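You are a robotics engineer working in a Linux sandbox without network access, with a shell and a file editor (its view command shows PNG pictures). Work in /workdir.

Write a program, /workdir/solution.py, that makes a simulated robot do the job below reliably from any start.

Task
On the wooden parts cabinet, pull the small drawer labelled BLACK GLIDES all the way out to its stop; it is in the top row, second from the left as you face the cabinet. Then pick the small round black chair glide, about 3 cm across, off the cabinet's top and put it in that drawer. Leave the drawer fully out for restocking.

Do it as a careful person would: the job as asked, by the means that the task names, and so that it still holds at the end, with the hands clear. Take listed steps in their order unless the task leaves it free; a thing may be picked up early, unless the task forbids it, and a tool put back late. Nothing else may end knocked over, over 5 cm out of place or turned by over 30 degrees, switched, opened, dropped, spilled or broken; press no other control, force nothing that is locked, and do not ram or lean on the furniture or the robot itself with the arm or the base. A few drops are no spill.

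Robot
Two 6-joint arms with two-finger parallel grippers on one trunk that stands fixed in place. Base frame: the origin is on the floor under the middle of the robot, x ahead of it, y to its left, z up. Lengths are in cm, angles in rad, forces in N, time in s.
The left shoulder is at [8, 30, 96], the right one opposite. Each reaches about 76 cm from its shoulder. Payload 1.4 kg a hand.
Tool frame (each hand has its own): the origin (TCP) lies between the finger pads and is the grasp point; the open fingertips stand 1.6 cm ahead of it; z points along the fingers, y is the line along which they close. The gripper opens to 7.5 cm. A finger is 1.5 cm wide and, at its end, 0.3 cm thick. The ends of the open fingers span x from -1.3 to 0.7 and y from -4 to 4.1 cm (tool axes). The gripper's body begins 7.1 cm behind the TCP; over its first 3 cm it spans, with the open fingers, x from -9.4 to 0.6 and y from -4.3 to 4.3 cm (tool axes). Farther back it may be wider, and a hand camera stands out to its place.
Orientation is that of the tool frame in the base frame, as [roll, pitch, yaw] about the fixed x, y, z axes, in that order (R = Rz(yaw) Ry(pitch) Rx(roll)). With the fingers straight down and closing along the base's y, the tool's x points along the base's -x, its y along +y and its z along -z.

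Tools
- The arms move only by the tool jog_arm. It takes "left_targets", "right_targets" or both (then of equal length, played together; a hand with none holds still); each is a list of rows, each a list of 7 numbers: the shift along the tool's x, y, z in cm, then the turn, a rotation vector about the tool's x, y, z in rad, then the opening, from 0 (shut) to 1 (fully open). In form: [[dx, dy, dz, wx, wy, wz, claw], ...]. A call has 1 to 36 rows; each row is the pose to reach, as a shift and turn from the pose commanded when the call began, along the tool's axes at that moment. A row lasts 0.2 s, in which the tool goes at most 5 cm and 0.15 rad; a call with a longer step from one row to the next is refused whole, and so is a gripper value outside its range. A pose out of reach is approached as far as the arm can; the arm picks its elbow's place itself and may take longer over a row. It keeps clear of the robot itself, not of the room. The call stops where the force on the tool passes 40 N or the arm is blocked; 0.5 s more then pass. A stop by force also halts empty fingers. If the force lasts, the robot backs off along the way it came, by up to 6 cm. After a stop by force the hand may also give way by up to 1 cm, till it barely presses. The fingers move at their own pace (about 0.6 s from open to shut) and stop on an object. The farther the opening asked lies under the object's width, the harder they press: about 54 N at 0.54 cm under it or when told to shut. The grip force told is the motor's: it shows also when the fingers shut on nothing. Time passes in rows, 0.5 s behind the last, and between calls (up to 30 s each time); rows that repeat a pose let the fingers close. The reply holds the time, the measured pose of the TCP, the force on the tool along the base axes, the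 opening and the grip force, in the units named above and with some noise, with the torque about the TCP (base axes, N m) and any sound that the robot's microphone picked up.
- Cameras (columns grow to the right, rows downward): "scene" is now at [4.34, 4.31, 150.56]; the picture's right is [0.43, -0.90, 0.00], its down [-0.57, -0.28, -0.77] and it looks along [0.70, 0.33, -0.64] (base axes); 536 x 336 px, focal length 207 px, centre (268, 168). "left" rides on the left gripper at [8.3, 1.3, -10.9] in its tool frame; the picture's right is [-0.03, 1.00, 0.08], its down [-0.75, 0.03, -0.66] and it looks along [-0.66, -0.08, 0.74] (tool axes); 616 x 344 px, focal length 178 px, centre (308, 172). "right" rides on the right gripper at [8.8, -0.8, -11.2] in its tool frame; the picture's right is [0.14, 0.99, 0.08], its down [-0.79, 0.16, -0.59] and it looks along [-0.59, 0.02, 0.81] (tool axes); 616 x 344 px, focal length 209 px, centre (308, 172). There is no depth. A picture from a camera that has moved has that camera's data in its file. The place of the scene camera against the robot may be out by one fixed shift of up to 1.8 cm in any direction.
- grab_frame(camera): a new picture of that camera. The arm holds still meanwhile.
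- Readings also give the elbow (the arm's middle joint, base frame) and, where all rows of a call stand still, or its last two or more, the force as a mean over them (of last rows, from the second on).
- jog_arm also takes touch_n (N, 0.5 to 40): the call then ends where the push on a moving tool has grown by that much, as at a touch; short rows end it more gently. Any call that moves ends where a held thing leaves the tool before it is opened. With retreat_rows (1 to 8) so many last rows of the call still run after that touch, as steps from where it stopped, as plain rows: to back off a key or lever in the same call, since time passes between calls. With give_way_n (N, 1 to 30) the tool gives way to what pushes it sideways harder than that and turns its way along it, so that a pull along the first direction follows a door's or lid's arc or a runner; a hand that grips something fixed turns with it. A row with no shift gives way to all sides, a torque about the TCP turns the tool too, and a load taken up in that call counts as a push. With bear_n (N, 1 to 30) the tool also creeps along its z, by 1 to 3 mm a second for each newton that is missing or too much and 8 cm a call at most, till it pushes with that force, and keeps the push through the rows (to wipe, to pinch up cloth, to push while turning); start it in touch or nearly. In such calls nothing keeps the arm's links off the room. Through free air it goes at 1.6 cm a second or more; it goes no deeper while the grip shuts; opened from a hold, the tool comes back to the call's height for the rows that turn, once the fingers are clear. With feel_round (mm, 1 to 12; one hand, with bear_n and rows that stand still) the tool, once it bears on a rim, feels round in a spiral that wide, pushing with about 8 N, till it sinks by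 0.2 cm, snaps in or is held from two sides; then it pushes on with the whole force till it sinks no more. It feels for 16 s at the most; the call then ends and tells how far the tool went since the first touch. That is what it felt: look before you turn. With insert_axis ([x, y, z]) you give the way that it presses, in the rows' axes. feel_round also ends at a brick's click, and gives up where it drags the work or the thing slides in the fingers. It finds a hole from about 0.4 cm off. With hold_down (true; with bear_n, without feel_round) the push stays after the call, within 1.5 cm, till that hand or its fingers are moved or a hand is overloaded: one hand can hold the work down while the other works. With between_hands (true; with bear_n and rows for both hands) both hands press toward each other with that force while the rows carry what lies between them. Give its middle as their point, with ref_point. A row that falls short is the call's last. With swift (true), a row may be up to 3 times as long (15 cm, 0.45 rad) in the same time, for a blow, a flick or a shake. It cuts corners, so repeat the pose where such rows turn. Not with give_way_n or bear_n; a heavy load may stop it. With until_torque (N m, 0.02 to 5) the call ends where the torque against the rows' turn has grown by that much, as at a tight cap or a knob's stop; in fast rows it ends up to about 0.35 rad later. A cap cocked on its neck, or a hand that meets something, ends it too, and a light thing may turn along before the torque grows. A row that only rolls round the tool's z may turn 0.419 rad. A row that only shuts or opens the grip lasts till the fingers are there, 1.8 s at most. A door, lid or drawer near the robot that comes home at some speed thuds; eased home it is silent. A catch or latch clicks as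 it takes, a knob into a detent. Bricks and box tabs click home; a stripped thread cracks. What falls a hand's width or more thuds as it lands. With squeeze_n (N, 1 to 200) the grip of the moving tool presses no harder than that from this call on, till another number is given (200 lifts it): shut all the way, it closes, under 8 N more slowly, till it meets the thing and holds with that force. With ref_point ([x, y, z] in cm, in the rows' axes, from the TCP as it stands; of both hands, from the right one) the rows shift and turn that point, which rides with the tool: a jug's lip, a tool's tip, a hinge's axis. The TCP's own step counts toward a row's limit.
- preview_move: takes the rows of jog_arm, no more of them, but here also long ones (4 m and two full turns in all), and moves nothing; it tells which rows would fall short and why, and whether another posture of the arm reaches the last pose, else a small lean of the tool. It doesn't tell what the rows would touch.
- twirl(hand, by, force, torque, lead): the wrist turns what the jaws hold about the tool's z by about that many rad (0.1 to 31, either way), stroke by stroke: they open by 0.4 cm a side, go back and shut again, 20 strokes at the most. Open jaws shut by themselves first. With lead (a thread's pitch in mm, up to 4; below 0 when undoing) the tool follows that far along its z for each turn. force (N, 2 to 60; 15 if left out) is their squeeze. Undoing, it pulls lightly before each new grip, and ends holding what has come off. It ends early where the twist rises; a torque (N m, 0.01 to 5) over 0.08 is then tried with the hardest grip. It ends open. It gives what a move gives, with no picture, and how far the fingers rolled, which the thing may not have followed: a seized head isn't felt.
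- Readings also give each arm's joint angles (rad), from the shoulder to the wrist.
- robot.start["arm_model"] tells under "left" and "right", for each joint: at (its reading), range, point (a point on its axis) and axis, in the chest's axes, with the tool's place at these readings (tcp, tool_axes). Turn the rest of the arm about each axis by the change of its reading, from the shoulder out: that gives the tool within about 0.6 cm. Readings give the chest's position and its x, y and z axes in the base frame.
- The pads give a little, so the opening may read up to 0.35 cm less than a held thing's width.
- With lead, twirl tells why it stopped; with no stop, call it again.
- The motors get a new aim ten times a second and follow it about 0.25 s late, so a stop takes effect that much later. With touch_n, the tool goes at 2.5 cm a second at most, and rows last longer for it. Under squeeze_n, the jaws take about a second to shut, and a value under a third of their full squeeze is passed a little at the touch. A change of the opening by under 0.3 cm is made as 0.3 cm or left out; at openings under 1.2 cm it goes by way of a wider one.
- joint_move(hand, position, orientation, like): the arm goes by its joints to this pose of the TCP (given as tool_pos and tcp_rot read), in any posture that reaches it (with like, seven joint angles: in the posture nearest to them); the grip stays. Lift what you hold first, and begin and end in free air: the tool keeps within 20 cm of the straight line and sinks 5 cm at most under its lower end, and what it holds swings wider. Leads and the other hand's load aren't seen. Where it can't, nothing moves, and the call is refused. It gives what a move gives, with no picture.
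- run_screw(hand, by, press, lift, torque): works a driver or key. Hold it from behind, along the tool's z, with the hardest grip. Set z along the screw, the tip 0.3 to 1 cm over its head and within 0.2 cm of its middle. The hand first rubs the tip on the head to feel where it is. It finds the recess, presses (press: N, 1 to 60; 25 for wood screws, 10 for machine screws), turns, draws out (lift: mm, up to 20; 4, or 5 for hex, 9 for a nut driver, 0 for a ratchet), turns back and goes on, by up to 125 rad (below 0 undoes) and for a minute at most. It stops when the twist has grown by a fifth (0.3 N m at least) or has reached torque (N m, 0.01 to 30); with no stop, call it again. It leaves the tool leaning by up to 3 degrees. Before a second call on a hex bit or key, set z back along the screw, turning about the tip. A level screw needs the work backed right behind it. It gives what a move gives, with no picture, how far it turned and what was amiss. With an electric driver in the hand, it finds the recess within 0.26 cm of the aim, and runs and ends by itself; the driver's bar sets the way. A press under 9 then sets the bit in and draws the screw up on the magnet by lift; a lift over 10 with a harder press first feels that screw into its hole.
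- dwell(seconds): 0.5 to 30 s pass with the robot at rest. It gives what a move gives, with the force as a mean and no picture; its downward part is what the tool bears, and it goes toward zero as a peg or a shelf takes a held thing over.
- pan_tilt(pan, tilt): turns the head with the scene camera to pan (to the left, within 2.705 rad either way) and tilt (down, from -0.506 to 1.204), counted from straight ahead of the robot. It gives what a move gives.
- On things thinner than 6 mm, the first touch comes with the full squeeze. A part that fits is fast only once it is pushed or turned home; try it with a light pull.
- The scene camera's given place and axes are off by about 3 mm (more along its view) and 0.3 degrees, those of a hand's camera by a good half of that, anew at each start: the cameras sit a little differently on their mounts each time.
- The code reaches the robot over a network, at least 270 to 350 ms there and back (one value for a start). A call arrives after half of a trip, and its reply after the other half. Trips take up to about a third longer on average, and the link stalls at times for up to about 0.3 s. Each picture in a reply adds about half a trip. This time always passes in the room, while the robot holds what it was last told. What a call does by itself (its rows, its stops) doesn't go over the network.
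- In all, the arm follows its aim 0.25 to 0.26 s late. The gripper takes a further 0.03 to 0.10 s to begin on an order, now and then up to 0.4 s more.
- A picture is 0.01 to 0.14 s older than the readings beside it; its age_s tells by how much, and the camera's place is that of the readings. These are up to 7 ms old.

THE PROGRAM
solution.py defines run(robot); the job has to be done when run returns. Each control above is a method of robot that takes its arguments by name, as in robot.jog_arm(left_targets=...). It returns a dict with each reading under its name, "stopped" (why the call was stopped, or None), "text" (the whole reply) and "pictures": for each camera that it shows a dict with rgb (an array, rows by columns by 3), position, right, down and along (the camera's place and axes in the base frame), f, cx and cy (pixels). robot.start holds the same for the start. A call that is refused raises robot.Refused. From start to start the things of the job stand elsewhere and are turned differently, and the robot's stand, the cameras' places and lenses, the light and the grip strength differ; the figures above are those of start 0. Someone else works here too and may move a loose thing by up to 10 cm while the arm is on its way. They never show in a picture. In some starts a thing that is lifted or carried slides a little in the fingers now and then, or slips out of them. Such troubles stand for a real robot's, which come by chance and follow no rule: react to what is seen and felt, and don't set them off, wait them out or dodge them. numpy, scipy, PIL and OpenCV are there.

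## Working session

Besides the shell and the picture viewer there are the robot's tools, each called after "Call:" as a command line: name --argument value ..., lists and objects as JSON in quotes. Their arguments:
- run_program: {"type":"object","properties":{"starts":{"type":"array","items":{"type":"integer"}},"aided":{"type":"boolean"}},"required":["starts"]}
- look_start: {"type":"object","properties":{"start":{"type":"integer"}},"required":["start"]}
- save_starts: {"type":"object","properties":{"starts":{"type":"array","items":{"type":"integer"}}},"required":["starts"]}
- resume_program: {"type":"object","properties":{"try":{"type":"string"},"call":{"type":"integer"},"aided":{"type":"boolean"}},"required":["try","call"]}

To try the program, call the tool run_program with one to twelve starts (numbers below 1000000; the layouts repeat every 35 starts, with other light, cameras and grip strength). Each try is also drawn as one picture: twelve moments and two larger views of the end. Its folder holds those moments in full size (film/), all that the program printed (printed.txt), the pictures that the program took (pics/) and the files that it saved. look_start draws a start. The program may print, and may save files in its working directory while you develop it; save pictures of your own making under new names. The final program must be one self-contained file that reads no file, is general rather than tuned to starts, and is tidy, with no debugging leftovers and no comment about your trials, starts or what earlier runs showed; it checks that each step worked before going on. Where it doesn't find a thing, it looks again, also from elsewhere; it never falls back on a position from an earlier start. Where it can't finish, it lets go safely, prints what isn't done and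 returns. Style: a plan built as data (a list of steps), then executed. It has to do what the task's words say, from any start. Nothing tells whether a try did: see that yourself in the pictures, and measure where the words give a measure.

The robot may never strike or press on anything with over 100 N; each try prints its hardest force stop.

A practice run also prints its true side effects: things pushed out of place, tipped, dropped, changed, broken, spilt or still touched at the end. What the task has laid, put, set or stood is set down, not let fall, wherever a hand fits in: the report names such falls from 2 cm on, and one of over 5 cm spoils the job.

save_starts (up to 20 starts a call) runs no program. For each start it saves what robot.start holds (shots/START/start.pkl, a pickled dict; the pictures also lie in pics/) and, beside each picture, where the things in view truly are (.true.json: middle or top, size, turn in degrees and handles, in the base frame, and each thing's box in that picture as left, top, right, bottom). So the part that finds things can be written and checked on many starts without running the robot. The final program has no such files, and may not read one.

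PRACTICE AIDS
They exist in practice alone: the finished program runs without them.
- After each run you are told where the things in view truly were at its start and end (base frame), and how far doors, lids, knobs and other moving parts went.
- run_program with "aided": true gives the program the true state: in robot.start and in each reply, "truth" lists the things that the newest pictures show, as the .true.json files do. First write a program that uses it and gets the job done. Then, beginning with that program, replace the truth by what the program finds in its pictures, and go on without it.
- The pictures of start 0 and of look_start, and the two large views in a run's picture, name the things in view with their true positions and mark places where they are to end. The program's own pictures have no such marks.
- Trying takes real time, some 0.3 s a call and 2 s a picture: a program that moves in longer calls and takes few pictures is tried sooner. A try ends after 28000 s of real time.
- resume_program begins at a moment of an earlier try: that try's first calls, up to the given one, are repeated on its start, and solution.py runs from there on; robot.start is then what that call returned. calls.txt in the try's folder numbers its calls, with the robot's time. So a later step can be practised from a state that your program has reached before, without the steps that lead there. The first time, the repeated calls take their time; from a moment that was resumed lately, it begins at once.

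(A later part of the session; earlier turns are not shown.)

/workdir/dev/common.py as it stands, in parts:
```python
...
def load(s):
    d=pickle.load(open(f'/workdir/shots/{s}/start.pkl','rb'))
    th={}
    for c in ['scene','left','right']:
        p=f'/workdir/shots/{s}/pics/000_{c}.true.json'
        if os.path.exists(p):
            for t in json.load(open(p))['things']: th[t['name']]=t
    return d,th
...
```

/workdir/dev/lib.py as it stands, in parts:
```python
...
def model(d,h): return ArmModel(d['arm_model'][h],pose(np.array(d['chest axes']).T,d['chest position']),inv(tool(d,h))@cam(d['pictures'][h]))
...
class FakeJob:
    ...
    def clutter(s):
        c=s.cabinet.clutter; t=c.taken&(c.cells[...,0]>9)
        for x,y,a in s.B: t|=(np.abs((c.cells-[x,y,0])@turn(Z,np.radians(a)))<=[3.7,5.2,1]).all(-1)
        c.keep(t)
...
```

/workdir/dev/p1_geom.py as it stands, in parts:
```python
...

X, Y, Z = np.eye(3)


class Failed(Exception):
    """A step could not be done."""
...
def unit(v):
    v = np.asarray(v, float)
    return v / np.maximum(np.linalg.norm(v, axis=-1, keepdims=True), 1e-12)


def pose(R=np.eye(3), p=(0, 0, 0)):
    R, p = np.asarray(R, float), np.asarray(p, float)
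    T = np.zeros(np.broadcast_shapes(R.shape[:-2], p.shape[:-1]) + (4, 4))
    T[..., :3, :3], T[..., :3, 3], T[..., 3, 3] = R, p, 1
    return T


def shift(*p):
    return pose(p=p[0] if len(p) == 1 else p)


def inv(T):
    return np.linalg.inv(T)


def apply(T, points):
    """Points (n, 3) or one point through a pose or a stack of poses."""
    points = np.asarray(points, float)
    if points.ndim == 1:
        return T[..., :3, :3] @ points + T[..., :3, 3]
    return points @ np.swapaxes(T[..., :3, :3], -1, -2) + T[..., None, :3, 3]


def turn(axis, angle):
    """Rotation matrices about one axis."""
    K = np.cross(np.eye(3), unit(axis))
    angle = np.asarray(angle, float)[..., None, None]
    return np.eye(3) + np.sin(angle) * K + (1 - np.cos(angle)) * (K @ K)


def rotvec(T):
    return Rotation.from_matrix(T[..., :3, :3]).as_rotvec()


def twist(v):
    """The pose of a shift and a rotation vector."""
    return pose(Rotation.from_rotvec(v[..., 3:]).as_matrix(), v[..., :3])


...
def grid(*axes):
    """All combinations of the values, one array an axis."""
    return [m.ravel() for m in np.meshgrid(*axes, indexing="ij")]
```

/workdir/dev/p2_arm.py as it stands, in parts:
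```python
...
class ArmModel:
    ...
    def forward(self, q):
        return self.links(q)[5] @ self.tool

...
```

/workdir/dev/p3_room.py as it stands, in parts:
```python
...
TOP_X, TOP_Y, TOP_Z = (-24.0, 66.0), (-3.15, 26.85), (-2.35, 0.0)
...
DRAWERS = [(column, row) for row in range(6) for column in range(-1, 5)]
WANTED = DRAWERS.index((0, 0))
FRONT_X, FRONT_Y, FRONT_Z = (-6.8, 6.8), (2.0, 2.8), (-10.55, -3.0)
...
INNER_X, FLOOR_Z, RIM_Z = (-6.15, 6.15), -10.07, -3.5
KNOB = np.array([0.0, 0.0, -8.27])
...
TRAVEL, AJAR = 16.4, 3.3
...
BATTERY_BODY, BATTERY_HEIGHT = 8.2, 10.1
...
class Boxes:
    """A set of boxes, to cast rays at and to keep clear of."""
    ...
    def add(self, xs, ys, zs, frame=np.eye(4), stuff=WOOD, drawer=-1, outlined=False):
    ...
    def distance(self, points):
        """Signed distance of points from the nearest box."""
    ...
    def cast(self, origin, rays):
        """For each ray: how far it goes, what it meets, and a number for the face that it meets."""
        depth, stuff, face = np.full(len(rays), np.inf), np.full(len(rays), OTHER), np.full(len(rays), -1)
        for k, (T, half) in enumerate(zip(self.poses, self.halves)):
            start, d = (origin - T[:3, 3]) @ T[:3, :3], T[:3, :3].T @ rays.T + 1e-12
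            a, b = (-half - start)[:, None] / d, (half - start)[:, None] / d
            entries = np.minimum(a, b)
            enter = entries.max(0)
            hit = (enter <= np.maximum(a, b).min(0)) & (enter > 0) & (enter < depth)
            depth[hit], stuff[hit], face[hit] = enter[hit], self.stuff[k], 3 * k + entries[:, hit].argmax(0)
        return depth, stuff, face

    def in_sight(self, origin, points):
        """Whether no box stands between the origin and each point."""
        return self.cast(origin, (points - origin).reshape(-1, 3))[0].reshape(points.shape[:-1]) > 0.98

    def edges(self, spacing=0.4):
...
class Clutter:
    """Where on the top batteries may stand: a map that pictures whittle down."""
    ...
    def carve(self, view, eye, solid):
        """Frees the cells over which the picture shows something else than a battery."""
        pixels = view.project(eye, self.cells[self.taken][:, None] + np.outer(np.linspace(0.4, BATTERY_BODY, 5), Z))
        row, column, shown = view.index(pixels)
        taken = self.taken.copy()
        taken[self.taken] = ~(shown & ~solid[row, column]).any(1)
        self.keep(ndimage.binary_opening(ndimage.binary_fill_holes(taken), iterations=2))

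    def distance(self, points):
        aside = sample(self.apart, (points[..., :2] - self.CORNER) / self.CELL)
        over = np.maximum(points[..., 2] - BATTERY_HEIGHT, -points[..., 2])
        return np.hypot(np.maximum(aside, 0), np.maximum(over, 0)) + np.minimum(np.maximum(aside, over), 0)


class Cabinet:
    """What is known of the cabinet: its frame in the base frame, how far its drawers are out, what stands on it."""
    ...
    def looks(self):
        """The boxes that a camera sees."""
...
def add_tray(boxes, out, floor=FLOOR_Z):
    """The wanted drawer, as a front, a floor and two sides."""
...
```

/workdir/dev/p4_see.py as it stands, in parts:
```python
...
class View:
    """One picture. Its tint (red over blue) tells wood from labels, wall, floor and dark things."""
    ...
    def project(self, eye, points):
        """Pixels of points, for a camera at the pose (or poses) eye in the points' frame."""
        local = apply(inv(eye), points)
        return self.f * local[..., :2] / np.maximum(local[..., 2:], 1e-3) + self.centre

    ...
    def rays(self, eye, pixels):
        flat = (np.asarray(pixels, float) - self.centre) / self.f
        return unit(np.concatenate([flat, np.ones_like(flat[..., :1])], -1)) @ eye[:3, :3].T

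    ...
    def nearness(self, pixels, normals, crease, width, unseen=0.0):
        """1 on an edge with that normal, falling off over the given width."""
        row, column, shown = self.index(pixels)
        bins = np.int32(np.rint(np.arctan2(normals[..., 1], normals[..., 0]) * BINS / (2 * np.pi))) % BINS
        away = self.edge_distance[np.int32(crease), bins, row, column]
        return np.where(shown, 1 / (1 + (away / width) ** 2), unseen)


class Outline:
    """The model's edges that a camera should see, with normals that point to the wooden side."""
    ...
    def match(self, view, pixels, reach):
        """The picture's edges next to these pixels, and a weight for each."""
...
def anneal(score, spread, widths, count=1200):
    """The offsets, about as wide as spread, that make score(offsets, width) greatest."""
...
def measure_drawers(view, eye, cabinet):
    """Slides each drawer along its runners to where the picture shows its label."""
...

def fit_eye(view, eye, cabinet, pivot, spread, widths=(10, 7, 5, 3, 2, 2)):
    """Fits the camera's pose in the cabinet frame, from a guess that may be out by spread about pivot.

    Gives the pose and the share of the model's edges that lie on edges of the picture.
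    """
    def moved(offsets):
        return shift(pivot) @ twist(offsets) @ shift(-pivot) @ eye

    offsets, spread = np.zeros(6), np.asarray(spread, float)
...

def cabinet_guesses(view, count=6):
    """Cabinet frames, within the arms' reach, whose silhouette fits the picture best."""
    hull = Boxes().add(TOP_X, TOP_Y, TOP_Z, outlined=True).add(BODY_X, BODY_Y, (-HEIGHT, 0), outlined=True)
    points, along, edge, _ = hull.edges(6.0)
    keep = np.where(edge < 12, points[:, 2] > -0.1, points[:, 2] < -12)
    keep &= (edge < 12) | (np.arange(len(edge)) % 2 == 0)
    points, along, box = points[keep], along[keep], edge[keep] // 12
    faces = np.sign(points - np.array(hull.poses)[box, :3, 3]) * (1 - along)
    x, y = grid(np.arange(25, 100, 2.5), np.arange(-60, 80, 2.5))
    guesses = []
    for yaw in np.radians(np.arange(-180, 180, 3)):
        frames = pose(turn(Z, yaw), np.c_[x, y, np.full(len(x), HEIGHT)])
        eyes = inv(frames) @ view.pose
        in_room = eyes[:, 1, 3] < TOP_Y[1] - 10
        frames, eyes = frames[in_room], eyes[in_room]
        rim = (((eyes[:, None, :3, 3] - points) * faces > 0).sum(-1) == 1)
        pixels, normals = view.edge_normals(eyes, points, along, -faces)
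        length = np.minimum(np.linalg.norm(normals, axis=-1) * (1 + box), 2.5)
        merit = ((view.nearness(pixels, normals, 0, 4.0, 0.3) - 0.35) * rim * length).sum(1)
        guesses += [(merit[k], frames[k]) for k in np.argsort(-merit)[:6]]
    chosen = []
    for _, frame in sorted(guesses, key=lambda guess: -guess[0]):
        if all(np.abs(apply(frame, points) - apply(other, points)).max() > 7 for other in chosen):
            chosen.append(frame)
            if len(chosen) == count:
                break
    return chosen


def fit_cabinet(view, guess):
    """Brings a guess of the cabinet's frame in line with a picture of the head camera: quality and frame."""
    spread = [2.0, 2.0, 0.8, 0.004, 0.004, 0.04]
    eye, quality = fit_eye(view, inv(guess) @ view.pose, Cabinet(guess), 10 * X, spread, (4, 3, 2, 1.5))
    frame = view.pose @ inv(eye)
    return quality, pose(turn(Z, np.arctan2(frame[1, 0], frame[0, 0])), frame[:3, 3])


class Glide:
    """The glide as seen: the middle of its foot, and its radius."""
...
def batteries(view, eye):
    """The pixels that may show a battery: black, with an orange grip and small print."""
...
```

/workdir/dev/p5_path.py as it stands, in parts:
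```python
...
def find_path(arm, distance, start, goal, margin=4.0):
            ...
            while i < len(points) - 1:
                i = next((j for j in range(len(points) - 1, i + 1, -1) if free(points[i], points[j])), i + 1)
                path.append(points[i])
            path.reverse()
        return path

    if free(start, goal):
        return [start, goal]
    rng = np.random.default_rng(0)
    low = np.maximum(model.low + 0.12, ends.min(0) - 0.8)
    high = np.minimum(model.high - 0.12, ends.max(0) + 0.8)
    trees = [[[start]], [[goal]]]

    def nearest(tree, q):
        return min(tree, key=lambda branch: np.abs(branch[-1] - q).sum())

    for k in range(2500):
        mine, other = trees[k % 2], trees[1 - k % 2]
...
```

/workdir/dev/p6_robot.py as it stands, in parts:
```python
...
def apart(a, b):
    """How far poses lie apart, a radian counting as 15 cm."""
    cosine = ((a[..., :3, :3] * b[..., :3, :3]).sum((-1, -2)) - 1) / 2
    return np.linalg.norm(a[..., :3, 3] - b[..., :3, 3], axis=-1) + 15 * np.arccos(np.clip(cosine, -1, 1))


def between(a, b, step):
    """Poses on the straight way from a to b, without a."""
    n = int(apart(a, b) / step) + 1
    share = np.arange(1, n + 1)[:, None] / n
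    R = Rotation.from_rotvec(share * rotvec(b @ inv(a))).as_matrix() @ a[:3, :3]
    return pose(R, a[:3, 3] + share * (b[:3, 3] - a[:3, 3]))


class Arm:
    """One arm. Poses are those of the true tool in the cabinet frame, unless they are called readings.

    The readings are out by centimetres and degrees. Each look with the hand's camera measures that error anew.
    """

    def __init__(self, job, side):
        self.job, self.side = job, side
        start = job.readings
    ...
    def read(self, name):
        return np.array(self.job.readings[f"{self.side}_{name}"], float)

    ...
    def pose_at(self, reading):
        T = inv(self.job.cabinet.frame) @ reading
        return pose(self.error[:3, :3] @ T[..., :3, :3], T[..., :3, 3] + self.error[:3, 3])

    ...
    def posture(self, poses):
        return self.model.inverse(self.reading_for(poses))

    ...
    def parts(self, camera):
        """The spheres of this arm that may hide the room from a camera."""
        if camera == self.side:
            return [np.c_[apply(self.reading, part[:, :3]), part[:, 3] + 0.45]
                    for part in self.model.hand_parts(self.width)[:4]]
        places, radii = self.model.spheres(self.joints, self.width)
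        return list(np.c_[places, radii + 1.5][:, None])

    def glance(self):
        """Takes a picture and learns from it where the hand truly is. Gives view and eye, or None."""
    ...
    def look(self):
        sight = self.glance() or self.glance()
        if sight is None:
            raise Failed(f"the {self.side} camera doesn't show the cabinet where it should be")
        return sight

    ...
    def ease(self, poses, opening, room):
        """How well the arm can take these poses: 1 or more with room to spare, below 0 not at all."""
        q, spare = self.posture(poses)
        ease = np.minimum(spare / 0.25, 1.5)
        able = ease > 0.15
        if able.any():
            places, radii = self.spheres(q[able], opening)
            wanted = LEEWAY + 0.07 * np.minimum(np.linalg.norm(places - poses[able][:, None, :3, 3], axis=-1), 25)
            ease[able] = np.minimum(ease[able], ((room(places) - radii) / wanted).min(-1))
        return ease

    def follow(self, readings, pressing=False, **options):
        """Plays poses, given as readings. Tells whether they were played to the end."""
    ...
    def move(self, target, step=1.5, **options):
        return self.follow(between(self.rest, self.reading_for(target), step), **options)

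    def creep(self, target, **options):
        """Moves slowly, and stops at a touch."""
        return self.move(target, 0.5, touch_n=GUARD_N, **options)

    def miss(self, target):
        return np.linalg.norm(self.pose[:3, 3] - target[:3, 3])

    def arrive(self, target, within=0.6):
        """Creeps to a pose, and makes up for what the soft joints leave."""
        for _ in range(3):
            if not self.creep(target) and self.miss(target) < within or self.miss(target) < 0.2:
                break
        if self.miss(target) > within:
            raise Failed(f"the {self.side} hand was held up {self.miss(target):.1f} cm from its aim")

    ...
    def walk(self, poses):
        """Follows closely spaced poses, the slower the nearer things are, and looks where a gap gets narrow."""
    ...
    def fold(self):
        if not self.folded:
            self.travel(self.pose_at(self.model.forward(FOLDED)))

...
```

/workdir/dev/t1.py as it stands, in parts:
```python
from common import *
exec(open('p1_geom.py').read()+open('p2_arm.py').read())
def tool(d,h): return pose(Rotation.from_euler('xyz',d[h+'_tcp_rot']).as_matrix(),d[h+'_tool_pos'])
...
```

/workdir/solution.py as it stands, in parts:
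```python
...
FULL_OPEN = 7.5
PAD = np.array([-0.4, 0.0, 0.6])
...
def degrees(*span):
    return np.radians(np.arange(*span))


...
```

```bash
cd /workdir/dev && python3 - <<'E'
s=open('p4_see.py').read()
a=s.index("def fit_eye"); b=s.index("def cabinet_guesses")
s=s[:a]+'''def fit_eye(view, eye, cabinet, pivot, spread, widths):
    """Fits the camera's pose in the cabinet frame, from a guess that may be out by spread about pivot.

    The open drawers are fitted with it. Gives the pose, and the share of the model's edges that the picture bears out.
    """
    def moved(v):
        return shift(pivot) @ twist(v[..., :6]) @ shift(-pivot) @ eye

    outline = Outline(view, eye, cabinet.looks(), 20)
    if len(outline.points) < 40:
        return eye, 0.0
    few = slice(None, None, len(outline.points) // 350 + 1)
    slide = np.outer((outline.drawer[few] == WANTED) & (cabinet.out[WANTED] > 0), -Y)
    offsets = anneal(lambda tries, width: view.nearness(
        view.project(moved(tries), outline.points[few] + tries[:, 6, None, None] * slide),
        outline.normals[few], outline.crease[few], width, 0.4).mean(1), np.r_[spread, 0.5], widths)
    cabinet.out[WANTED] += offsets[6] * slide.any()
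    for reach in (4, 2):
        measure_drawers(view, moved(offsets), cabinet)
        outline = Outline(view, moved(offsets), cabinet.looks())
        found, weight = outline.match(view, view.project(moved(offsets), outline.points), reach)
        loose = np.intersect1d(np.flatnonzero(cabinet.out > 0), outline.drawer)
        belongs = outline.drawer[:, None] == loose
        offsets, scale = np.r_[offsets[:6], np.zeros(len(loose))], np.r_[spread, np.full(len(loose), 0.2)]

        def misses(v):
            points = outline.points - np.outer(belongs @ v[6:], Y)
            return ((view.project(moved(v), points) - found) * outline.normals).sum(1)

        for _ in range(4):
            trust = 0.5 * np.sqrt(weight) / (1 + (misses(offsets) * 3 / reach) ** 2)
            offsets = optimize.least_squares(lambda v: np.r_[trust * misses(v), v / scale], offsets,
                                             x_scale=scale, max_nfev=3).x
    cabinet.out[loose] += offsets[6:]
    row, column, shown = view.index(found)
    agree = (weight > 0.2) & (np.abs(misses(offsets)) < 1.2)
    shown &= ~outline.crease & (agree | (view.red[row, column] > 0.5 * np.median(view.red)))
    return moved(offsets), (agree & shown).sum() / max(shown.sum(), 50)


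'''+s[b:]
s=s.replace("    rng = np.random.default_rng(0)\n","").replace("rng.","RNG.")
open('p4_see.py','w').write(s)
s=open('p5_path.py').read()
s=s.replace("    rng = np.random.default_rng(0)\n","").replace("rng.","RNG.")
open('p5_path.py','w').write(s)
s=open('p1_geom.py').read()
s=s.replace("X, Y, Z = np.eye(3)\n","X, Y, Z = np.eye(3)\nRNG = np.random.default_rng(0)\n")
open('p1_geom.py','w').write(s)
s=open('p6_robot.py').read()
s=s.replace("""        ease = np.minimum(spare / 0.25, 1.5)
        able = ease > 0.15
""","""        able = spare > 0
        ease = np.where(able, np.minimum(spare / 0.25, 1.5), spare - 2)
""")
open('p6_robot.py','w').write(s)
E
cat > p7_choose.py <<'E'
# ---------------------------------------------------------------- choosing poses

FACING = np.array([-Z, -X, Y]).T
DOWN = np.diag([-1.0, 1.0, -1.0])
KNOB_OPENING, GLIDE_OPENING = 4.0, 4.6
LEAST_EASE = 0.25
ALL_ROUND = (-3.5, 3.5)
OVER_GLIDE, OVER_DRAWER = 6.0, 12.0

Choice = namedtuple("Choice", "arm pose ease merit")


def worth(ease):
    return np.log(np.maximum(ease, LEAST_EASE)) + np.minimum(ease / LEAST_EASE - 1, 0)


def search(arm, rate, ranges, count=4000):
    """The best choice over ranges of numbers, for which rate gives poses, ease and cost."""
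    low, high = np.array(ranges, float).T
    tries = RNG.uniform(low, high, (count, len(low)))
    for k in range(6):
        poses, ease, cost = rate(*tries.T)
        best = np.argsort(cost - worth(ease))[:30]
        varied = tries[RNG.choice(best, 400)] + RNG.normal(size=(400, len(low))) * (high - low) * 0.07 * 0.65 ** k
        tries = np.vstack([tries[best], np.clip(varied, low, high)])
    return Choice(arm, poses[best[0]], ease[best[0]], (worth(ease) - cost)[best[0]])


def best_of(choices, failure):
    """The best of the choices that can be carried out; an arm that is at work already is preferred."""
    choices = [choice for choice in choices if choice.ease > LEAST_EASE]
    if not choices:
        raise Failed(failure)
    return max(choices, key=lambda choice: choice.merit - 0.15 * choice.arm.folded)


def least_ease(arm, tests, opening):
    """The least ease of each candidate over pairs of poses and room. Hopeless ones are dropped early."""
    ease = np.full(len(tests[0][0]), np.inf)
    for poses, room in tests:
        alive = ease > -0.5
        ease[alive] = np.minimum(ease[alive], arm.ease(poses[alive], opening, room))
    return ease


def viewpoint(arm, patch, span, distance, earlier=()):
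    """A pose from which the hand's camera shows a patch, given by its frame; not where it was earlier."""
    room, screens = arm.room(), Boxes().add(TOP_X, TOP_Y, TOP_Z)
    add_tray(screens, arm.job.cabinet.out[WANTED])
    x, y = grid(np.linspace(-span[0], span[0], 6), np.linspace(-span[1], span[1], 6))
    targets = apply(patch, np.c_[x, y, 0 * x])

    def rate(around, slant, roll, far, nod):
        aimed = patch @ pose(turn(Z, around) @ turn(Y, slant) @ turn(Z, roll - around) @ DOWN)
        eyes = aimed @ pose(turn(X, -nod), -distance * far[:, None] * Z)
        poses = eyes @ inv(arm.model.camera)
        ease = arm.ease(poses, FULL_OPEN, lambda points: room(points) - 2.5)
        shown = arm.lens.index(arm.lens.project(eyes, targets))[2]
        shown[ease > 0] &= screens.in_sight(eyes[ease > 0, None, :3, 3], targets)
        cost = 3 * (1 - shown.mean(1)) + 0.7 * slant ** 2 + (far - 1) ** 2
        cost += 0.1 * np.abs(arm.posture(poses)[0] - arm.joints).max(1)
        for eye in earlier:
            cost += 1.5 * np.exp(-(np.linalg.norm(eyes[:, :3, 3] - eye[:3, 3], axis=1) / (0.45 * distance)) ** 2)
        return poses, np.minimum(ease, 1), cost

    return search(arm, rate, [ALL_ROUND, (0, 1.0), ALL_ROUND, (0.75, 1.3), (-0.1, 0.5)], 2500)


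def knob_grip(arm, out, goal):
    """A grip on the knob, as if the drawer were shut, that serves to pull it from out to goal."""
    rooms = {y: arm.room(y) for y in (out, goal)}

    def rate(roll, pitch, lean, inset):
        R = turn(Y, roll) @ FACING @ turn(Y, pitch) @ turn(X, lean)
        grips = pose(R, KNOB) @ shift(np.outer(inset, X) - 0.7 * Z)
        tests = [(shift(-y * Y) @ grips @ shift(-back * Z), rooms[y])
                 for y, back in ((out, 0), (goal, 0), (goal, 3), (out, 4.5))]
        return grips, least_ease(arm, tests, KNOB_OPENING), pitch ** 2 + 3 * lean ** 2 + 0.5 * (inset - 0.6) ** 2

    return search(arm, rate, [ALL_ROUND, (-1.3, 1.3), (-0.35, 0.35), (0.3, 1.1)], 8000)


def from_above(heading, tilt, lean, places):
    """Poses that have the pads on the axis of a lying glide, and the fingertips just over its foot."""
    R = turn(Z, heading) @ DOWN @ turn(X, lean) @ turn(Y, -tilt)
    tips = np.array([[x, y, 1.6] for x in (-1.1, 0.7) for y in (-2.0, 2.0)])
    lift = 0.25 - (R @ tips.T)[:, 2].min(1)
    return pose(R, places - (R @ PAD) * [1, 1, 0] + lift[:, None] * Z)


def backed(grips, distance):
    """Poses drawn back from a grip on the glide, between straight up and along the fingers."""
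    return shift(distance * unit(Z - grips[..., :3, 2])) @ grips


def raised(holds, height):
    """Poses over a hold in the drawer, a little farther from the top's edge."""
    return shift(height * (Z - 0.1 * Y)) @ holds


def glide_grip(arm, glide):
    """A grip on the glide where it lies."""
    room = arm.room()

    def rate(heading, tilt, lean):
        grips = from_above(heading, tilt, lean, glide.place)
        ease = least_ease(arm, [(backed(grips, back), room) for back in (0, 3, OVER_GLIDE)], GLIDE_OPENING)
        return grips, ease, 0.7 * (tilt - 0.5) ** 2 + 5 * lean ** 2

    return search(arm, rate, [ALL_ROUND, (-0.4, 1.5), (-0.45, 0.45)], 6000)


def drawer_hold(arm, grip):
    """A pose that sets the glide, taken with that grip, on the drawer's floor."""
    front, room = FRONT_Y[1] - arm.job.cabinet.out[WANTED], arm.room()

    def rate(heading, tilt, lean, x, y):
        holds = from_above(heading, tilt, lean, np.c_[x, front + y, 0 * x + FLOOR_Z])
        tests = [(raised(holds, up), lambda points: room(points) + 0.3) for up in (0, 3, 7, OVER_DRAWER)]
        tipped = np.linalg.norm(holds[:, 2, :3] - grip[2, :3], axis=1)
        turned = np.abs(arm.posture(holds)[0] - arm.posture(grip)[0]).max(1)
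        return holds, least_ease(arm, tests, 3.6), 0.8 * tipped ** 2 + 0.04 * turned ** 2

    return search(arm, rate, [ALL_ROUND, (0, 0.9), (-0.25, 0.25), (-3.5, 3.5), (3, 8)], 6000)


def carrying_way(arm, start, end):
    """Poses from start to end that keep the glide low, and over the top or the drawer."""
    room, ends = arm.room(), arm.posture(np.array([start, end]))[0]
    below = Boxes().add(TOP_X, TOP_Y, (-99, 99)).add(INNER_X, (FRONT_Y[1] - TRAVEL, 9), (-99, 99))

    def corner(near, x, y, z, share, tilt):
        R = arm.pose_at(arm.model.forward(ends[0] + np.outer(share, ends[1] - ends[0])))[:, :3, :3]
        return pose(R @ turn(Y, -tilt), near[:3, 3] + np.c_[x, y, z])

    def rate(*numbers):
        corners = np.stack(np.broadcast_arrays(start, corner(start, *numbers[:5]), corner(end, *numbers[5:]), end), 1)
        poses = np.concatenate([blend(corners[:, k], corners[:, k + 1], 7) for k in range(3)], 1)
        ease = arm.ease(poses, 3.0, room)
        risk = np.clip(1 + below.distance(poses[..., :3, 3]) / 1.5, 0, 1) + 0.04 * poses[..., 2, 3] + 0.1
        risk += 2 * np.maximum(1 - arm.ease(poses, 3.0, lambda points: room(points) - 1.5), 0) ** 2
        lengths = np.repeat(apart(corners[:, 1:], corners[:, :-1]) / 7, 7, 1)
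        return corners, np.minimum(ease.min(1), 1), 0.04 * (risk * lengths).sum(1)

    return search(arm, rate, [(-10, 10), (-10, 10), (-1, 16), (0, 1), (-0.4, 0.4)] * 2, 600)


E
python3 - <<'E'
s=open('/workdir/dev/p6_robot.py').read()
a=s.index("def between"); b=s.index("class Arm")
s=s[:a]+'''def blend(a, b, n):
    """n poses on the straight way from a to b, without a."""
    share, spin = np.arange(1, n + 1)[:, None] / n, rotvec(b @ inv(a))[..., None, :]
    R = Rotation.from_rotvec((share * spin).reshape(-1, 3)).as_matrix().reshape(a.shape[:-2] + (n, 3, 3))
    return pose(R @ a[..., None, :3, :3], a[..., None, :3, 3] + share * (b - a)[..., None, :3, 3])


def between(a, b, step):
    return blend(a, b, int(apart(a, b) / step) + 1)


'''+s[b:]
open('/workdir/dev/p6_robot.py','w').write(s)
s=open('/workdir/dev/p3_room.py').read()
s=s.replace("""            start, d = (origin - T[:3, 3]) @ T[:3, :3], T[:3, :3].T @ rays.T + 1e-12
            a, b = (-half - start)[:, None] / d, (half - start)[:, None] / d
""","""            start, d = np.atleast_2d(origin - T[:3, 3]) @ T[:3, :3], T[:3, :3].T @ rays.T + 1e-12
            a, b = (-half - start).T / d, (half - start).T / d
""")
s=s.replace("""        return self.cast(origin, (points - origin).reshape(-1, 3))[0].reshape(points.shape[:-1]) > 0.98
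""","""        origins, rays = np.broadcast_arrays(origin, points - origin)
        return self.cast(origins.reshape(-1, 3), rays.reshape(-1, 3))[0].reshape(rays.shape[:-1]) > 0.98
""")
open('/workdir/dev/p3_room.py','w').write(s)
E
cat > p8_job.py <<'E'
# ---------------------------------------------------------------- the job

class Job:
    """The robot, what it knows so far, and the steps of the job."""

    def __init__(self, robot):
        self.robot, self.readings = robot, dict(robot.start)
        self.arms = [Arm(self, side) for side in ("left", "right")]
        self.cabinet = self.glide = self.load = None

    def call(self, control, **arguments):
        try:
            reply = getattr(self.robot, control)(**arguments)
        except self.robot.Refused as refusal:
            raise Failed(f"{control} was refused: {refusal}") from refusal
        self.readings.update(reply)
        return reply

    def view(self, camera):
        picture = self.call("grab_frame", camera=camera)["pictures"][camera]
        return View(picture, [part for arm in self.arms for part in arm.parts(camera)])

    @property
    def out(self):
        return self.cabinet.out[WANTED]

    def views_of(self, patch, span, distance, count):
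        """Pictures of a patch by the hands' cameras, each from another place."""
        eyes = []
        for _ in range(count):
            choice = best_of([viewpoint(arm, patch, span, distance, eyes) for arm in self.arms],
                             "no hand can bring its camera there")
            eyes.append(choice.pose @ choice.arm.model.camera)
            choice.arm.reach(choice.pose, FULL_OPEN)
            sight = choice.arm.glance()
            if sight:
                yield sight

    def find_cabinet(self):
        pan, tilt = self.readings["head pan, tilt"]
        for more_pan, more_tilt in ((0, 0), (0.3, 0.1), (-0.3, 0.1), (0.9, 0), (-0.9, 0), (1.6, 0), (-1.6, 0)):
            if more_pan:
                self.call("pan_tilt", pan=float(np.clip(pan + more_pan, -2.7, 2.7)), tilt=min(tilt + more_tilt, 1.2))
            view = self.view("scene")
            quality, frame = max((fit_cabinet(view, guess) for guess in cabinet_guesses(view)), key=lambda fit: fit[0])
            if quality > 0.65:
                self.cabinet = Cabinet(frame)
                return
        raise Failed("the head camera doesn't show the cabinet")

    def clear_hands(self):
        for arm in self.arms:
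            _, y, z = arm.pose[:3, 3]
            if y > TOP_Y[0] and 0 < z < BATTERY_HEIGHT + 4 and self.cabinet.clutter.distance(arm.pose[:3, 3]) < 0:
                arm.creep(shift((BATTERY_HEIGHT + 5 - z) * Z) @ arm.pose)
            arm.fold()

    def survey_top(self):
        """Maps the batteries and looks for the glide: over the drawer and left of it first, then farther right."""
        self.glide, clutter = None, Clutter()
        for x, count in ((-9, 3), (16, 2)):
            for view, eye in self.views_of(shift(x, 10, 0), (15, 16), 34, count):
                clutter.carve(view, eye, batteries(view, eye))
                self.cabinet.clutter = clutter
                self.glide = spot_glide(view, eye, (TOP_X[0], x + 22), TOP_Y, 0)
                if self.glide:
                    return

    def survey_drawers(self):
        self.cabinet.seen[WANTED] = False
        patch = pose(turn(X, np.pi / 2 - 0.04 * self.out), (0, FRONT_Y[0] - self.out, -10))
        for _ in self.views_of(patch, (14, 6), 25, 3):
            if self.cabinet.seen[WANTED]:
                return
        raise Failed("the drawer's label is not to be seen")

    def pull_drawer(self):
        """Pulls to the stop with one grip, or with two where the top's overhang or the joints call for it."""
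        for _ in range(3):
            goals = [TRAVEL] + [goal for goal in (6.5, 11.5) if goal > self.out + 2][:1]
            options = [(knob_grip(arm, self.out, goal), goal) for goal in goals for arm in self.arms]
            choices = [choice._replace(pose=(choice.pose, goal), merit=choice.merit + 0.4 * (goal == TRAVEL))
                       for choice, goal in options]
            choice = best_of(choices, "no hand can get at the knob")
            grip, goal = choice.pose
            self.pull(choice.arm, grip, goal)
            if goal == TRAVEL:
                return
        raise Failed("the drawer doesn't come out")

    def pull(self, arm, grip, goal):
        def at_knob(back):
            return shift(-self.out * Y) @ grip @ shift(-back * Z)

        arm.reach(at_knob(4.5), KNOB_OPENING)
        for back in (2.5, 0):
            arm.look()
            arm.arrive(at_knob(back))
        try:
            arm.grip(0)
            self.draw_out(arm, goal)
        finally:
            arm.follow(blend(arm.rest, arm.reading, 3)[:2], pressing=True)
            arm.grip(KNOB_OPENING)
            arm.creep(arm.pose @ shift(-3 * Z))
        arm.glance()

    def draw_out(self, arm, goal):
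        shut_y = arm.pose[1, 3] + self.out

        def draw(length, step):
            """Tells how far the drawer came."""
            if not 1.3 < arm.width < 2.8:
                raise Failed("the knob is not in the fingers")
            before = self.out
            arm.follow(between(arm.rest, shift(-length * self.cabinet.frame[:3, 1]) @ arm.rest, step), pressing=True)
            self.cabinet.out[WANTED] = shut_y - arm.pose[1, 3]
            return self.out - before

        draw(max(min(goal, TRAVEL - 1) - self.out, 0), 1.0)
        if goal < TRAVEL:
            return
        for _ in range(9):
            if draw(0.8, 0.4) < 0.35 and self.out > TRAVEL - 1.5 or self.out > TRAVEL + 2:
                self.cabinet.out[WANTED] = TRAVEL
                return
        raise Failed("the drawer doesn't come to its stop")

    def drawer_is_out(self):
        self.survey_drawers()
        if self.out < TRAVEL - 0.5:
            raise Failed(f"the drawer is {self.out:.1f} cm out, of {TRAVEL}")

    def glide_is_found(self):
        if self.glide is None:
            raise Failed("the glide is not to be seen on the top")

    def pick_glide(self):
        arm, grip = best_of([glide_grip(arm, self.glide) for arm in self.arms], "no hand can get at the glide")[:2]
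        hold = best_of([drawer_hold(arm, grip)], "the hand doesn't fit into the drawer").pose
        way = best_of([carrying_way(arm, backed(grip, 3), raised(hold, OVER_DRAWER))], "no way leads to the drawer")
        arm.reach(backed(grip, OVER_GLIDE), GLIDE_OPENING)
        for back in (3, 0):
            x, y, z = self.glide.place
            glide = spot_glide(*arm.look(), (x - 1.5, x + 1.5), (y - 1.5, y + 1.5), z)
            if glide is None:
                raise Failed("the glide no longer lies where it was seen")
            grip, self.glide = shift(glide.place - self.glide.place) @ grip, glide
            arm.arrive(backed(grip, back))
        arm.glance()
        arm.grip(0)
        self.load = Load(arm, inv(arm.pose) @ shift(self.glide.place), way.pose, hold)

    def glide_is_held(self):
        if not 1.2 < self.load.arm.width < 3.4:
            raise Failed("the glide is not in the fingers")

    def carry_glide(self):
        arm = self.load.arm
        corners = [arm.pose, *self.load.way]
        arm.walk(np.concatenate([between(a, b, 0.2) for a, b in zip(corners, corners[1:])]))

    def set_glide_down(self):
        arm, in_hand, _, hold = self.load
        lowest = apply(hold @ in_hand, self.glide.radius * Glide.SPOKES)[:, 2].min()
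        down = shift(max(FLOOR_Z - lowest, -0.25) * Z) @ hold
        arm.look()
        arm.arrive(raised(hold, OVER_DRAWER - 2), 1.0)
        arm.arrive(raised(hold, 4))
        arm.glance()
        arm.arrive(raised(down, 1.5))
        self.glide_is_held()
        arm.creep(shift(-0.4 * Z) @ down, pressing=True)
        if arm.miss(down) > 1.2:
            raise Failed("the glide didn't reach the drawer's floor")
        arm.grip(arm.width + 0.9)
        self.load = None
        arm.creep(raised(hold, 4))
        arm.move(raised(hold, OVER_DRAWER), 1.0)

    def glide_is_in(self):
        front = FRONT_Y[1] - self.out
        for view, eye in self.views_of(shift(0, (front + TOP_Y[0]) / 2, FLOOR_Z), (5.5, 4.5), 30, 2):
            if spot_glide(view, eye, INNER_X, (front, TOP_Y[0] + 3), FLOOR_Z):
                return
        raise Failed("the glide is not to be seen in the drawer")


Load = namedtuple("Load", "arm in_hand way hold")
Step = namedtuple("Step", "name do check again")

PLAN = [
    Step("find the cabinet", Job.find_cabinet, None, 0),
    Step("fold the arms", Job.clear_hands, None, 0),
    Step("look over the top", Job.survey_top, None, 0),
    Step("look at the drawers", Job.survey_drawers, None, 0),
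    Step("pull the drawer out to its stop", Job.pull_drawer, Job.drawer_is_out, 1),
    Step("find the glide", Job.survey_top, Job.glide_is_found, 0),
    Step("pick the glide up", Job.pick_glide, Job.glide_is_held, 1),
    Step("carry the glide to the drawer", Job.carry_glide, Job.glide_is_held, 2),
    Step("set the glide down in the drawer", Job.set_glide_down, Job.glide_is_in, 3),
    Step("leave the drawer fully out", Job.drawer_is_out, None, 0),
    Step("take the hands away", Job.clear_hands, None, 0),
]


def run(robot):
    job, index, failures = Job(robot), 0, 0
    while index < len(PLAN) and failures < 3:
        step = PLAN[index]
        try:
            step.do(job)
            if step.check:
                step.check(job)
            index += 1
        except Failed as failure:
            print(f"{step.name}: {failure}")
            failures += 1
            index -= step.again
E
cat > dbg.py <<'E'


import pickle as _pk, traceback as _tb, time as _tm
_L=[]; _T=[]; _J=[]
def _say(*a): _T.append(f"{_J[0].readings['t'] if _J else 0:6.1f} "+' '.join(str(np.round(x,2).tolist()) if isinstance(x,(np.ndarray,float)) else str(x) for x in a))
_call=Job.call
def _c(self,control,**k):
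    _J[:]=[self]; r=_call(self,control,**k)
    if control=='jog_arm':
        h='left' if 'left_targets' in k else 'right'; a=self.arms[h=='right']; x=[l for l in r['text'].split('\n') if 'reach' in l or 'sound' in l.lower() or 'heard' in l]
        _say('  jog',h[0],len(k[h+'_targets']),'T' if 'touch_n' in k else '',a.pose[:3,3],'F',(a.read('contact_force')@self.cabinet.frame[:3,:3]).round(),'w',a.width,(r['stopped'] or '')[:150],*x)
    return r
Job.call=_c
_fe=fit_eye
def fit_eye(view,eye,cabinet,pivot,spread,widths):
    o0=cabinet.out.copy(); e,q=_fe(view,eye,cabinet,pivot,spread,widths); j=_J[0]; c=list(j.readings['pictures'])[0]
    if c!='scene':
        a=j.arms[c=='right']; T=e@inv(a.model.camera); T0=eye@inv(a.model.camera); R=inv(cabinet.frame)@a.reading
        _say('LOOK',len(_L),c[0],'q',float(q),'d',T[:3,3]-T0[:3,3],np.degrees(rotvec(T@inv(T0))).round(1),'err',(T[:3,3]-R[:3,3]).round(1),np.degrees(rotvec(T@inv(R))).round(1),'out',float(cabinet.out[WANTED]))
        p=dict(j.readings['pictures'][c]); p['rgb']=np.array(p['rgb'])
        _L.append(dict(pic=p,hidden=np.packbits(view.hidden),eye0=eye,eye=e,q=q,out0=o0,out=cabinet.out.copy(),side=c,joints=a.joints,width=a.width,camera=a.model.camera,frame=cabinet.frame,args=(pivot,spread,widths),taken=np.packbits(cabinet.clutter.taken),t=j.readings['t']))
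    else: _say('scene',float(q))
    return e,q
_sg=spot_glide
def spot_glide(view,eye,*a):
    g=_sg(view,eye,*a); _say('GLIDE',g and g.place,g and float(g.radius)); _L[-1].setdefault('glides',[]).append((a,g and (g.place,g.radius))); return g
_bo=best_of
def best_of(ch,f):
    _say('CHOOSE',f[-22:],[(c.arm.side[0],round(float(c.ease),2),round(float(c.merit),2)) for c in ch]); c=_bo(ch,f)
    T=c.pose[0] if isinstance(c.pose,tuple) else c.pose
    _T[-1]+=f' -> {c.arm.side[0]} '+(str(T[:,:3,3].round().tolist()) if T.ndim==3 else f'{T[:3,3].round(1).tolist()} z{T[:3,2].round(2).tolist()} y{T[:3,1].round(2).tolist()}')
    return c
def _wrap(n,f):
    def g(j):
        _say('==',n,f.__name__)
        try: return f(j)
        except Failed as e: _say('FAILED',e); raise
    return f and g
PLAN[:]=[s._replace(do=_wrap(s.name,s.do),check=_wrap('check',s.check)) for s in PLAN]
_run=run
def run(robot):
    try: _run(robot)
    except Exception: _say(_tb.format_exc()); raise
    finally:
        open('log.txt','w').write('\n'.join(_T)+'\n'); _pk.dump(({k:v for k,v in robot.start.items() if k!='pictures'},_L),open('log.pkl','wb'))
E
cat > t15.py <<'E'
from lib import *
def ang(T): return f'({np.degrees(np.arctan2(-T[0,1],T[1,1])):.0f},{np.degrees(np.arcsin(-T[2,0])):.0f},{np.degrees(np.arcsin(T[2,1])):.0f})'
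for s in eval(sys.argv[1]):
    j=FakeJob(s); t0=time.time(); o=f'{s}'; j.fold()
    def top(ch): 
        c=max(ch,key=lambda c:c.merit); return c,f'{c.arm.side[0]} {c.ease:.2f}/{c.merit:.1f}'
    o+=' V '+top([viewpoint(a,shift(-9,10,0),(15,16),34) for a in j.arms])[1]; j.clutter()
    o+=' F '+top([viewpoint(a,pose(turn(X,np.pi/2),(0,2,-10)),(14,6),25) for a in j.arms])[1]
    th=load(s)[1]; Ci=inv(j.cabinet.frame)
    for t in th.values():
        if t.get('moves')=='slides':
            p=apply(Ci,t['handles'][0]); k=(round(p[0]/14),round((p[2]+8.27)/-8.5))
            if k in DRAWERS: k=DRAWERS.index(k); j.cabinet.out[k]=t['now']; j.cabinet.seen[k]=True
    out=j.cabinet.out[WANTED]
    for y0,y1 in ((out,16.4),(out,6.5),(6,16.4)): o+=' K '+top([knob_grip(a,y0,y1) for a in j.arms])[1]
    j.cabinet.out[WANTED]=TRAVEL
    if j.g is not None:
        c,t=top([glide_grip(a,Glide(j.g[:3]*[1,1,0],1.35)) for a in j.arms]); o+=' G '+t+ang(c.pose)
        if c.ease>0:
            h,t=top([drawer_hold(c.arm,c.pose)]); o+=' D '+t+ang(h.pose)
            w,t=top([carrying_way(c.arm,backed(c.pose,3),raised(h.pose,12))]); o+=' C '+t+f' h{w.pose[:,2,3].max():.0f}'
    print(o,round(time.time()-t0),flush=True)
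E
export OMP_NUM_THREADS=1; (python3 t15.py "[s for s in range(18) if s!=15]+[50]" > oa.txt 2>&1 &  python3 t15.py "[s for s in range(18,35) if s!=20]+[55]" > ob.txt 2>&1; wait); cat oa.txt ob.txt
```

```text
0 V l 1.00/-0.6 F l 1.00/-0.2 K r 0.80/-0.3 K r 1.09/0.1 K r 1.39/0.3 G l 1.22/0.2(65,35,-0) D l 1.17/0.1(4,37,5) C l 1.00/-0.5 h5 11
1 V l 1.00/-0.5 F l 1.00/-0.1 K r 1.38/0.3 K r 1.39/0.3 K r 1.39/0.3 G l 1.22/0.2(69,36,-0) D l 1.32/0.2(2,27,10) C l 1.00/-0.5 h5 11
2 V l 1.00/-0.6 F r 1.00/-0.2 K r 1.39/0.3 K r 1.38/0.3 K r 1.39/0.3 G l 1.23/0.2(25,44,0) D l 0.28/-1.3(0,51,-5) C l 1.00/-0.4 h7 10
3 V l 1.00/-0.6 F l 1.00/-0.2 K l 1.17/0.1 K l 1.38/0.3 K l 1.18/0.1 G l 1.20/-0.1(13,63,3) D l 1.16/-0.0(3,39,4) C l 1.00/-0.7 h4 10
4 V l 1.00/-0.6 F l 1.00/-0.1 K r 1.24/0.2 K l 1.38/0.3 K r 1.39/0.3 G l 1.22/0.2(54,37,0) D l 0.79/-0.3(2,23,14) C l 1.00/-0.9 h5 10
5 V l 1.00/-0.6 F r 1.00/-0.2 K r 1.40/0.3 K r 1.38/0.3 K r 1.39/0.3 G l 1.22/0.2(-46,34,-0) D l 0.88/-0.3(-1,47,-11) C l 1.00/-1.3 h15 9
6 V l 0.81/-0.9 F l 1.00/-0.2 K l 0.86/-0.3 K r 1.39/0.3 K l 0.88/-0.3 G l 1.22/0.2(93,34,0) D l 1.32/0.2(3,29,9) C l 1.00/-0.5 h6 10
7 V l 1.00/-0.5 F l 1.00/-0.1 K l 0.80/-0.3 K l 0.80/-0.3 K l 1.39/0.3 G l 1.22/0.2(45,33,0) D l 1.27/0.2(2,27,7) C l 1.00/-0.9 h6 11
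8 V l 1.00/-0.6 F l 1.00/-0.2 K r 1.37/0.3 K l 1.37/0.3 K r 1.38/0.3 G l 1.22/0.2(37,34,0) D l 1.32/0.2(1,28,10) C l 1.00/-0.5 h5 11
9 V l 1.00/-0.5 F r 1.00/-0.2 K r 1.39/0.3 K r 1.37/0.3 K r 1.39/0.3 G l 1.23/0.2(-16,43,-0) D l 1.12/0.1(4,40,3) C l 1.00/-0.7 h6 9
10 V l 1.00/-0.5 F r 1.00/-0.2 K r 0.72/-0.5 K r 0.82/-0.3 K r 1.40/0.3 G l 1.19/0.1(46,39,-3) D l 1.16/0.1(4,34,7) C l 1.00/-0.5 h6 9
11 V l 1.00/-0.6 F r 1.00/-0.2 K r 1.40/0.3 K r 1.39/0.3 K r 1.42/0.3 G l 1.22/0.2(61,34,-0) D l 1.16/0.1(0,35,5) C l 1.00/-0.3 h5 10
12 V l 0.66/-1.1 F l 1.00/-0.2 K r 0.86/-0.3 K r 0.91/-0.2 K l 1.42/0.3 G l 1.17/-0.4(105,79,0) D l 0.87/-0.4(91,46,-2) C l 1.00/-0.4 h7 10
13 V l 1.00/-0.6 F r 1.00/-0.2 K r 0.85/-0.3 K r 0.84/-0.3 K r 1.41/0.3 G l 1.23/0.2(80,41,-0) D l 1.07/0.0(3,44,5) C l 1.00/-0.6 h5 9
14 V l 1.00/-0.6 F r 1.00/-0.2 K r 1.03/-0.2 K r 1.07/-0.1 K r 1.41/0.3 G l 1.23/0.2(87,42,0) D l 1.21/0.1(2,34,3) C l 1.00/-0.6 h5 9
16 V l 0.95/-0.7 F l 1.00/-0.1 K r 0.62/-0.7 K l 0.81/-0.3 K l 0.84/-0.3 G l 1.22/0.2(86,35,-0) D l 1.32/0.2(-2,26,9) C l 1.00/-0.7 h5 10
17 V l 1.00/-0.5 F l 1.00/-0.2 K r 0.14/-2.4 K l 0.78/-0.4 K l 0.87/-0.9 G l 1.22/0.2(99,34,-0) D l 1.31/0.2(1,28,10) C l 1.00/-0.5 h5 9
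50 V l 0.91/-0.9 F l 1.00/-0.2 K r 0.80/-0.3 K l 0.80/-0.3 K l 1.19/0.1 G l -0.67/-5.8(20,84,3) 4
18 V l 1.00/-0.5 F r 1.00/-0.2 K r 0.74/-0.5 K r 0.80/-0.3 K r 1.41/0.3 4
19 V l 1.00/-0.5 F r 1.00/-0.3 K l 0.86/-0.9 K l 0.93/-0.6 K r 1.42/0.1 2
21 V l 0.99/-0.6 F l 1.00/-0.2 K l 0.89/-0.2 K r 0.97/-0.1 K r 1.38/0.3 G l 1.23/0.2(56,38,-0) D l 1.33/0.2(-2,28,10) C l 1.00/-0.8 h5 11
22 V l 0.96/-0.9 F l 1.00/-0.2 K l 0.94/-0.1 K r 1.38/0.3 K l 0.94/-0.1 G l 1.23/0.2(71,43,-0) D l 1.31/0.2(-1,30,9) C l 1.00/-0.4 h5 11
23 V l 1.00/-0.7 F l 1.00/-0.3 K l 1.02/-0.4 K l 1.08/-0.2 K l 1.09/-0.4 G l 1.23/0.2(-5,41,-0) D l 1.09/0.1(-1,43,4) C l 1.00/-0.8 h9 8
24 V l 1.00/-0.7 F l 1.00/-0.2 K r 0.73/-0.5 K r 1.08/0.0 K r 0.99/-0.1 G l 0.61/-0.8(90,52,10) D l 1.23/0.1(-5,34,5) C l 1.00/-0.6 h5 11
25 V l 1.00/-0.8 F r 1.00/-0.2 K l 1.09/-0.1 K r 1.05/-0.0 K r 1.41/0.3 G l 1.22/0.2(64,34,0) D l 1.29/0.2(1,31,8) C l 1.00/-0.8 h5 10
26 V l 0.66/-1.1 F l 1.00/-0.2 K l 1.40/0.3 K l 1.38/0.3 K l 1.40/0.3 G l 1.23/0.0(110,57,-0) D l 0.87/-0.2(92,47,6) C l 1.00/-0.6 h7 10
27 V l 1.00/-0.8 F l 1.00/-0.2 K r 0.89/-0.2 K r 1.26/0.2 K r 1.30/0.3 G l 1.23/0.2(77,42,-0) D l 1.01/-0.1(10,49,13) C l 1.00/-1.0 h5 10
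28 V l 1.00/-0.8 F l 1.00/-0.2 K l 0.79/-0.3 K l 0.84/-0.3 K r 1.39/0.3 G l 1.24/0.1(42,47,-0) D l 1.24/0.2(-1,34,5) C l 1.00/-1.2 h14 9
29 V l 1.00/-0.7 F r 1.00/-0.2 K r 1.38/0.3 K r 1.42/0.3 K r 1.42/0.3 G l 1.22/0.2(45,34,-0) D l 0.57/-0.7(-3,51,-1) C l 0.75/-0.8 h5 10
30 V l 1.00/-0.7 F r 1.00/-0.2 K r 0.77/-0.5 K r 0.81/-0.5 K r 1.38/0.3 G l 1.23/0.2(76,44,0) D l 0.91/-0.2(-4,50,-10) C l 1.00/-0.7 h5 8
31 V l 1.00/-0.7 F l 1.00/-0.2 K l 1.38/0.3 K l 1.39/0.3 K l 1.38/0.3 G l 1.24/0.1(71,49,-0) D l 0.16/-1.8(84,49,-12) C l 1.00/-0.9 h6 10
32 V l 1.00/-0.7 F l 1.00/-0.2 K l 0.70/-0.5 K l 0.81/-0.3 K l 1.27/0.2 G l 1.22/0.2(43,34,0) D l 1.33/0.2(2,28,10) C l 1.00/-0.4 h5 10
33 V l 1.00/-0.6 F r 1.00/-0.2 K r 0.65/-0.8 K l 1.06/-0.2 K r 1.50/0.1 G l 1.23/0.2(-12,42,-0) D l 1.28/0.2(2,32,8) C l 1.00/-0.6 h7 10
34 V l 1.00/-0.5 F l 1.00/-0.1 K r 0.79/-0.4 K l 1.39/0.3 K r 0.76/-0.4 G l 1.22/0.2(65,34,-0) D l 1.33/0.2(2,27,10) C l 1.00/-0.5 h6 10
55 V l 1.00/-0.8 F l 1.00/-0.1 K r 1.13/0.1 K l 1.39/0.3 K l 1.47/0.2 G l 0.68/-0.6(17,49,-9) D l 1.19/-0.1(-0,24,14) C l 1.00/-0.9 h9 10
```

```bash
cd /workdir/dev && cat > mk.sh <<'E'
#!/bin/sh
cd /workdir/dev; cat p[1-9]_*.py dbg.py > ../solution.py; python3 -m py_compile ../solution.py && echo built
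E
chmod +x mk.sh; ./mk.sh
```

```text
built
```

Call:
run_program --starts '[8]'

```text
start 8: the program ran to its end; ended at 8 s after 2 calls; force stops 0; side effects: cab a d1 was not taken as far as it goes; picture: runs/009_start8/film.png
truly, at the start (base frame, cm): black glides drawer middle [64.4, 4.2, 86.6], slid to 2.94 (shut 0.0, open 16.4); felt glide middle [56.1, 24.4, 95.6], turned -81.0 degrees; size sixteen beech plug middle [65.0, -26.4, 77.0], turned -88.0 degrees; size sixteen beech plug middle [64.6, -21.4, 77.0], turned -86.0 degrees; beige glides drawer middle [69.1, -37.5, 86.6], slid to 3.13 (shut 0.0, open 16.4); beech plugs sixteen drawer middle [67.7, -23.6, 78.1], slid to 2.91 (shut 0.0, open 16.4); grey glides drawer middle [70.6, -23.2, 86.6], slid to 0.0 (shut 0.0, open 16.4); speaker battery middle [65.8, -12.2, 99.8], turned -83.0 degrees; beech keys forty drawer middle [72.2, -37.1, 78.1], slid to 0.0 (shut 0.0, open 16.4); size sixteen beech plug middle [73.0, -25.5, 77.0], turned -78.0 degrees; brown glides drawer middle [69.0, -9.3, 86.6], slid to 0.0 (shut 0.0, open 16.4); size sixteen beech plug middle [72.4, -20.5, 77.0], turned -78.0 degrees; battery charger middle [72.7, -43.3, 97.6], turned -83.0 degrees; beech knobs twenty-five drawer middle [70.6, -23.2, 69.6], slid to 0.0 (shut 0.0, open 16.4); white glides drawer middle [65.7, 18.5, 86.6], slid to 0.0 (shut 0.0, open 16.4); beech plugs fourteen drawer middle [69.0, -9.3, 78.1], slid to 0.0 (shut 0.0, open 16.4)
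truly, at the end (base frame, cm): black glides drawer middle [64.4, 4.2, 86.6], slid to 2.94 (shut 0.0, open 16.4); felt glide middle [56.1, 24.4, 95.6], turned -81.0 degrees; size sixteen beech plug middle [65.0, -26.4, 77.0], turned -88.0 degrees; size sixteen beech plug middle [64.6, -21.4, 77.0], turned -86.0 degrees; beige glides drawer middle [69.1, -37.5, 86.6], slid to 3.13 (shut 0.0, open 16.4); beech plugs sixteen drawer middle [67.7, -23.6, 78.1], slid to 2.91 (shut 0.0, open 16.4); grey glides drawer middle [70.6, -23.2, 86.6], slid to 0.0 (shut 0.0, open 16.4); speaker battery middle [65.8, -12.2, 99.8], turned -83.0 degrees; beech keys forty drawer middle [72.2, -37.1, 78.1], slid to 0.0 (shut 0.0, open 16.4); size sixteen beech plug middle [73.0, -25.5, 77.0], turned -78.0 degrees; brown glides drawer middle [69.0, -9.3, 86.6], slid to 0.0 (shut 0.0, open 16.4); size sixteen beech plug middle [72.4, -20.5, 77.0], turned -78.0 degrees; battery charger middle [72.7, -43.3, 97.6], turned -83.0 degrees; beech knobs twenty-five drawer middle [70.6, -23.2, 69.6], slid to 0.0 (shut 0.0, open 16.4); beech plugs fourteen drawer middle [69.0, -9.3, 78.1], slid to 0.0 (shut 0.0, open 16.4); beech knobs twenty drawer middle [66.0, -9.7, 69.6], slid to 2.97 (shut 0.0, open 16.4)
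truly, parts that move: black glides drawer slides from 0 (shut) to 164 (open) mm: 29.4 at the start, 29.4 to 29.4 on the way, 29.4 at the end; beige glides drawer slides from 0 (shut) to 164 (open) mm: 31.3 at the start, 31.3 to 31.3 on the way, 31.3 at the end; beech plugs sixteen drawer slides from 0 (shut) to 164 (open) mm: 29.1 at the start, 29.1 to 29.1 on the way, 29.1 at the end; grey glides drawer slides from 0 (shut) to 164 (open) mm: 0 at the start, 0 to 0 on the way, 0 at the end; beech keys forty drawer slides from 0 (shut) to 164 (open) mm: 0 at the start, 0 to 0 on the way, 0 at the end; brown glides drawer slides from 0 (shut) to 164 (open) mm: 0 at the start, 0 to 0 on the way, 0 at the end; beech knobs twenty-five drawer slides from 0 (shut) to 164 (open) mm: 0 at the start, 0 to 0 on the way, 0 at the end; white glides drawer slides from 0 (shut) to 164 (open) mm: 0 at the start, 0 to 0 on the way, 0 at the end
fold the arms: there is no free way for the right arm
fold the arms: there is no free way for the right arm
fold the arms: there is no free way for the right arm
```

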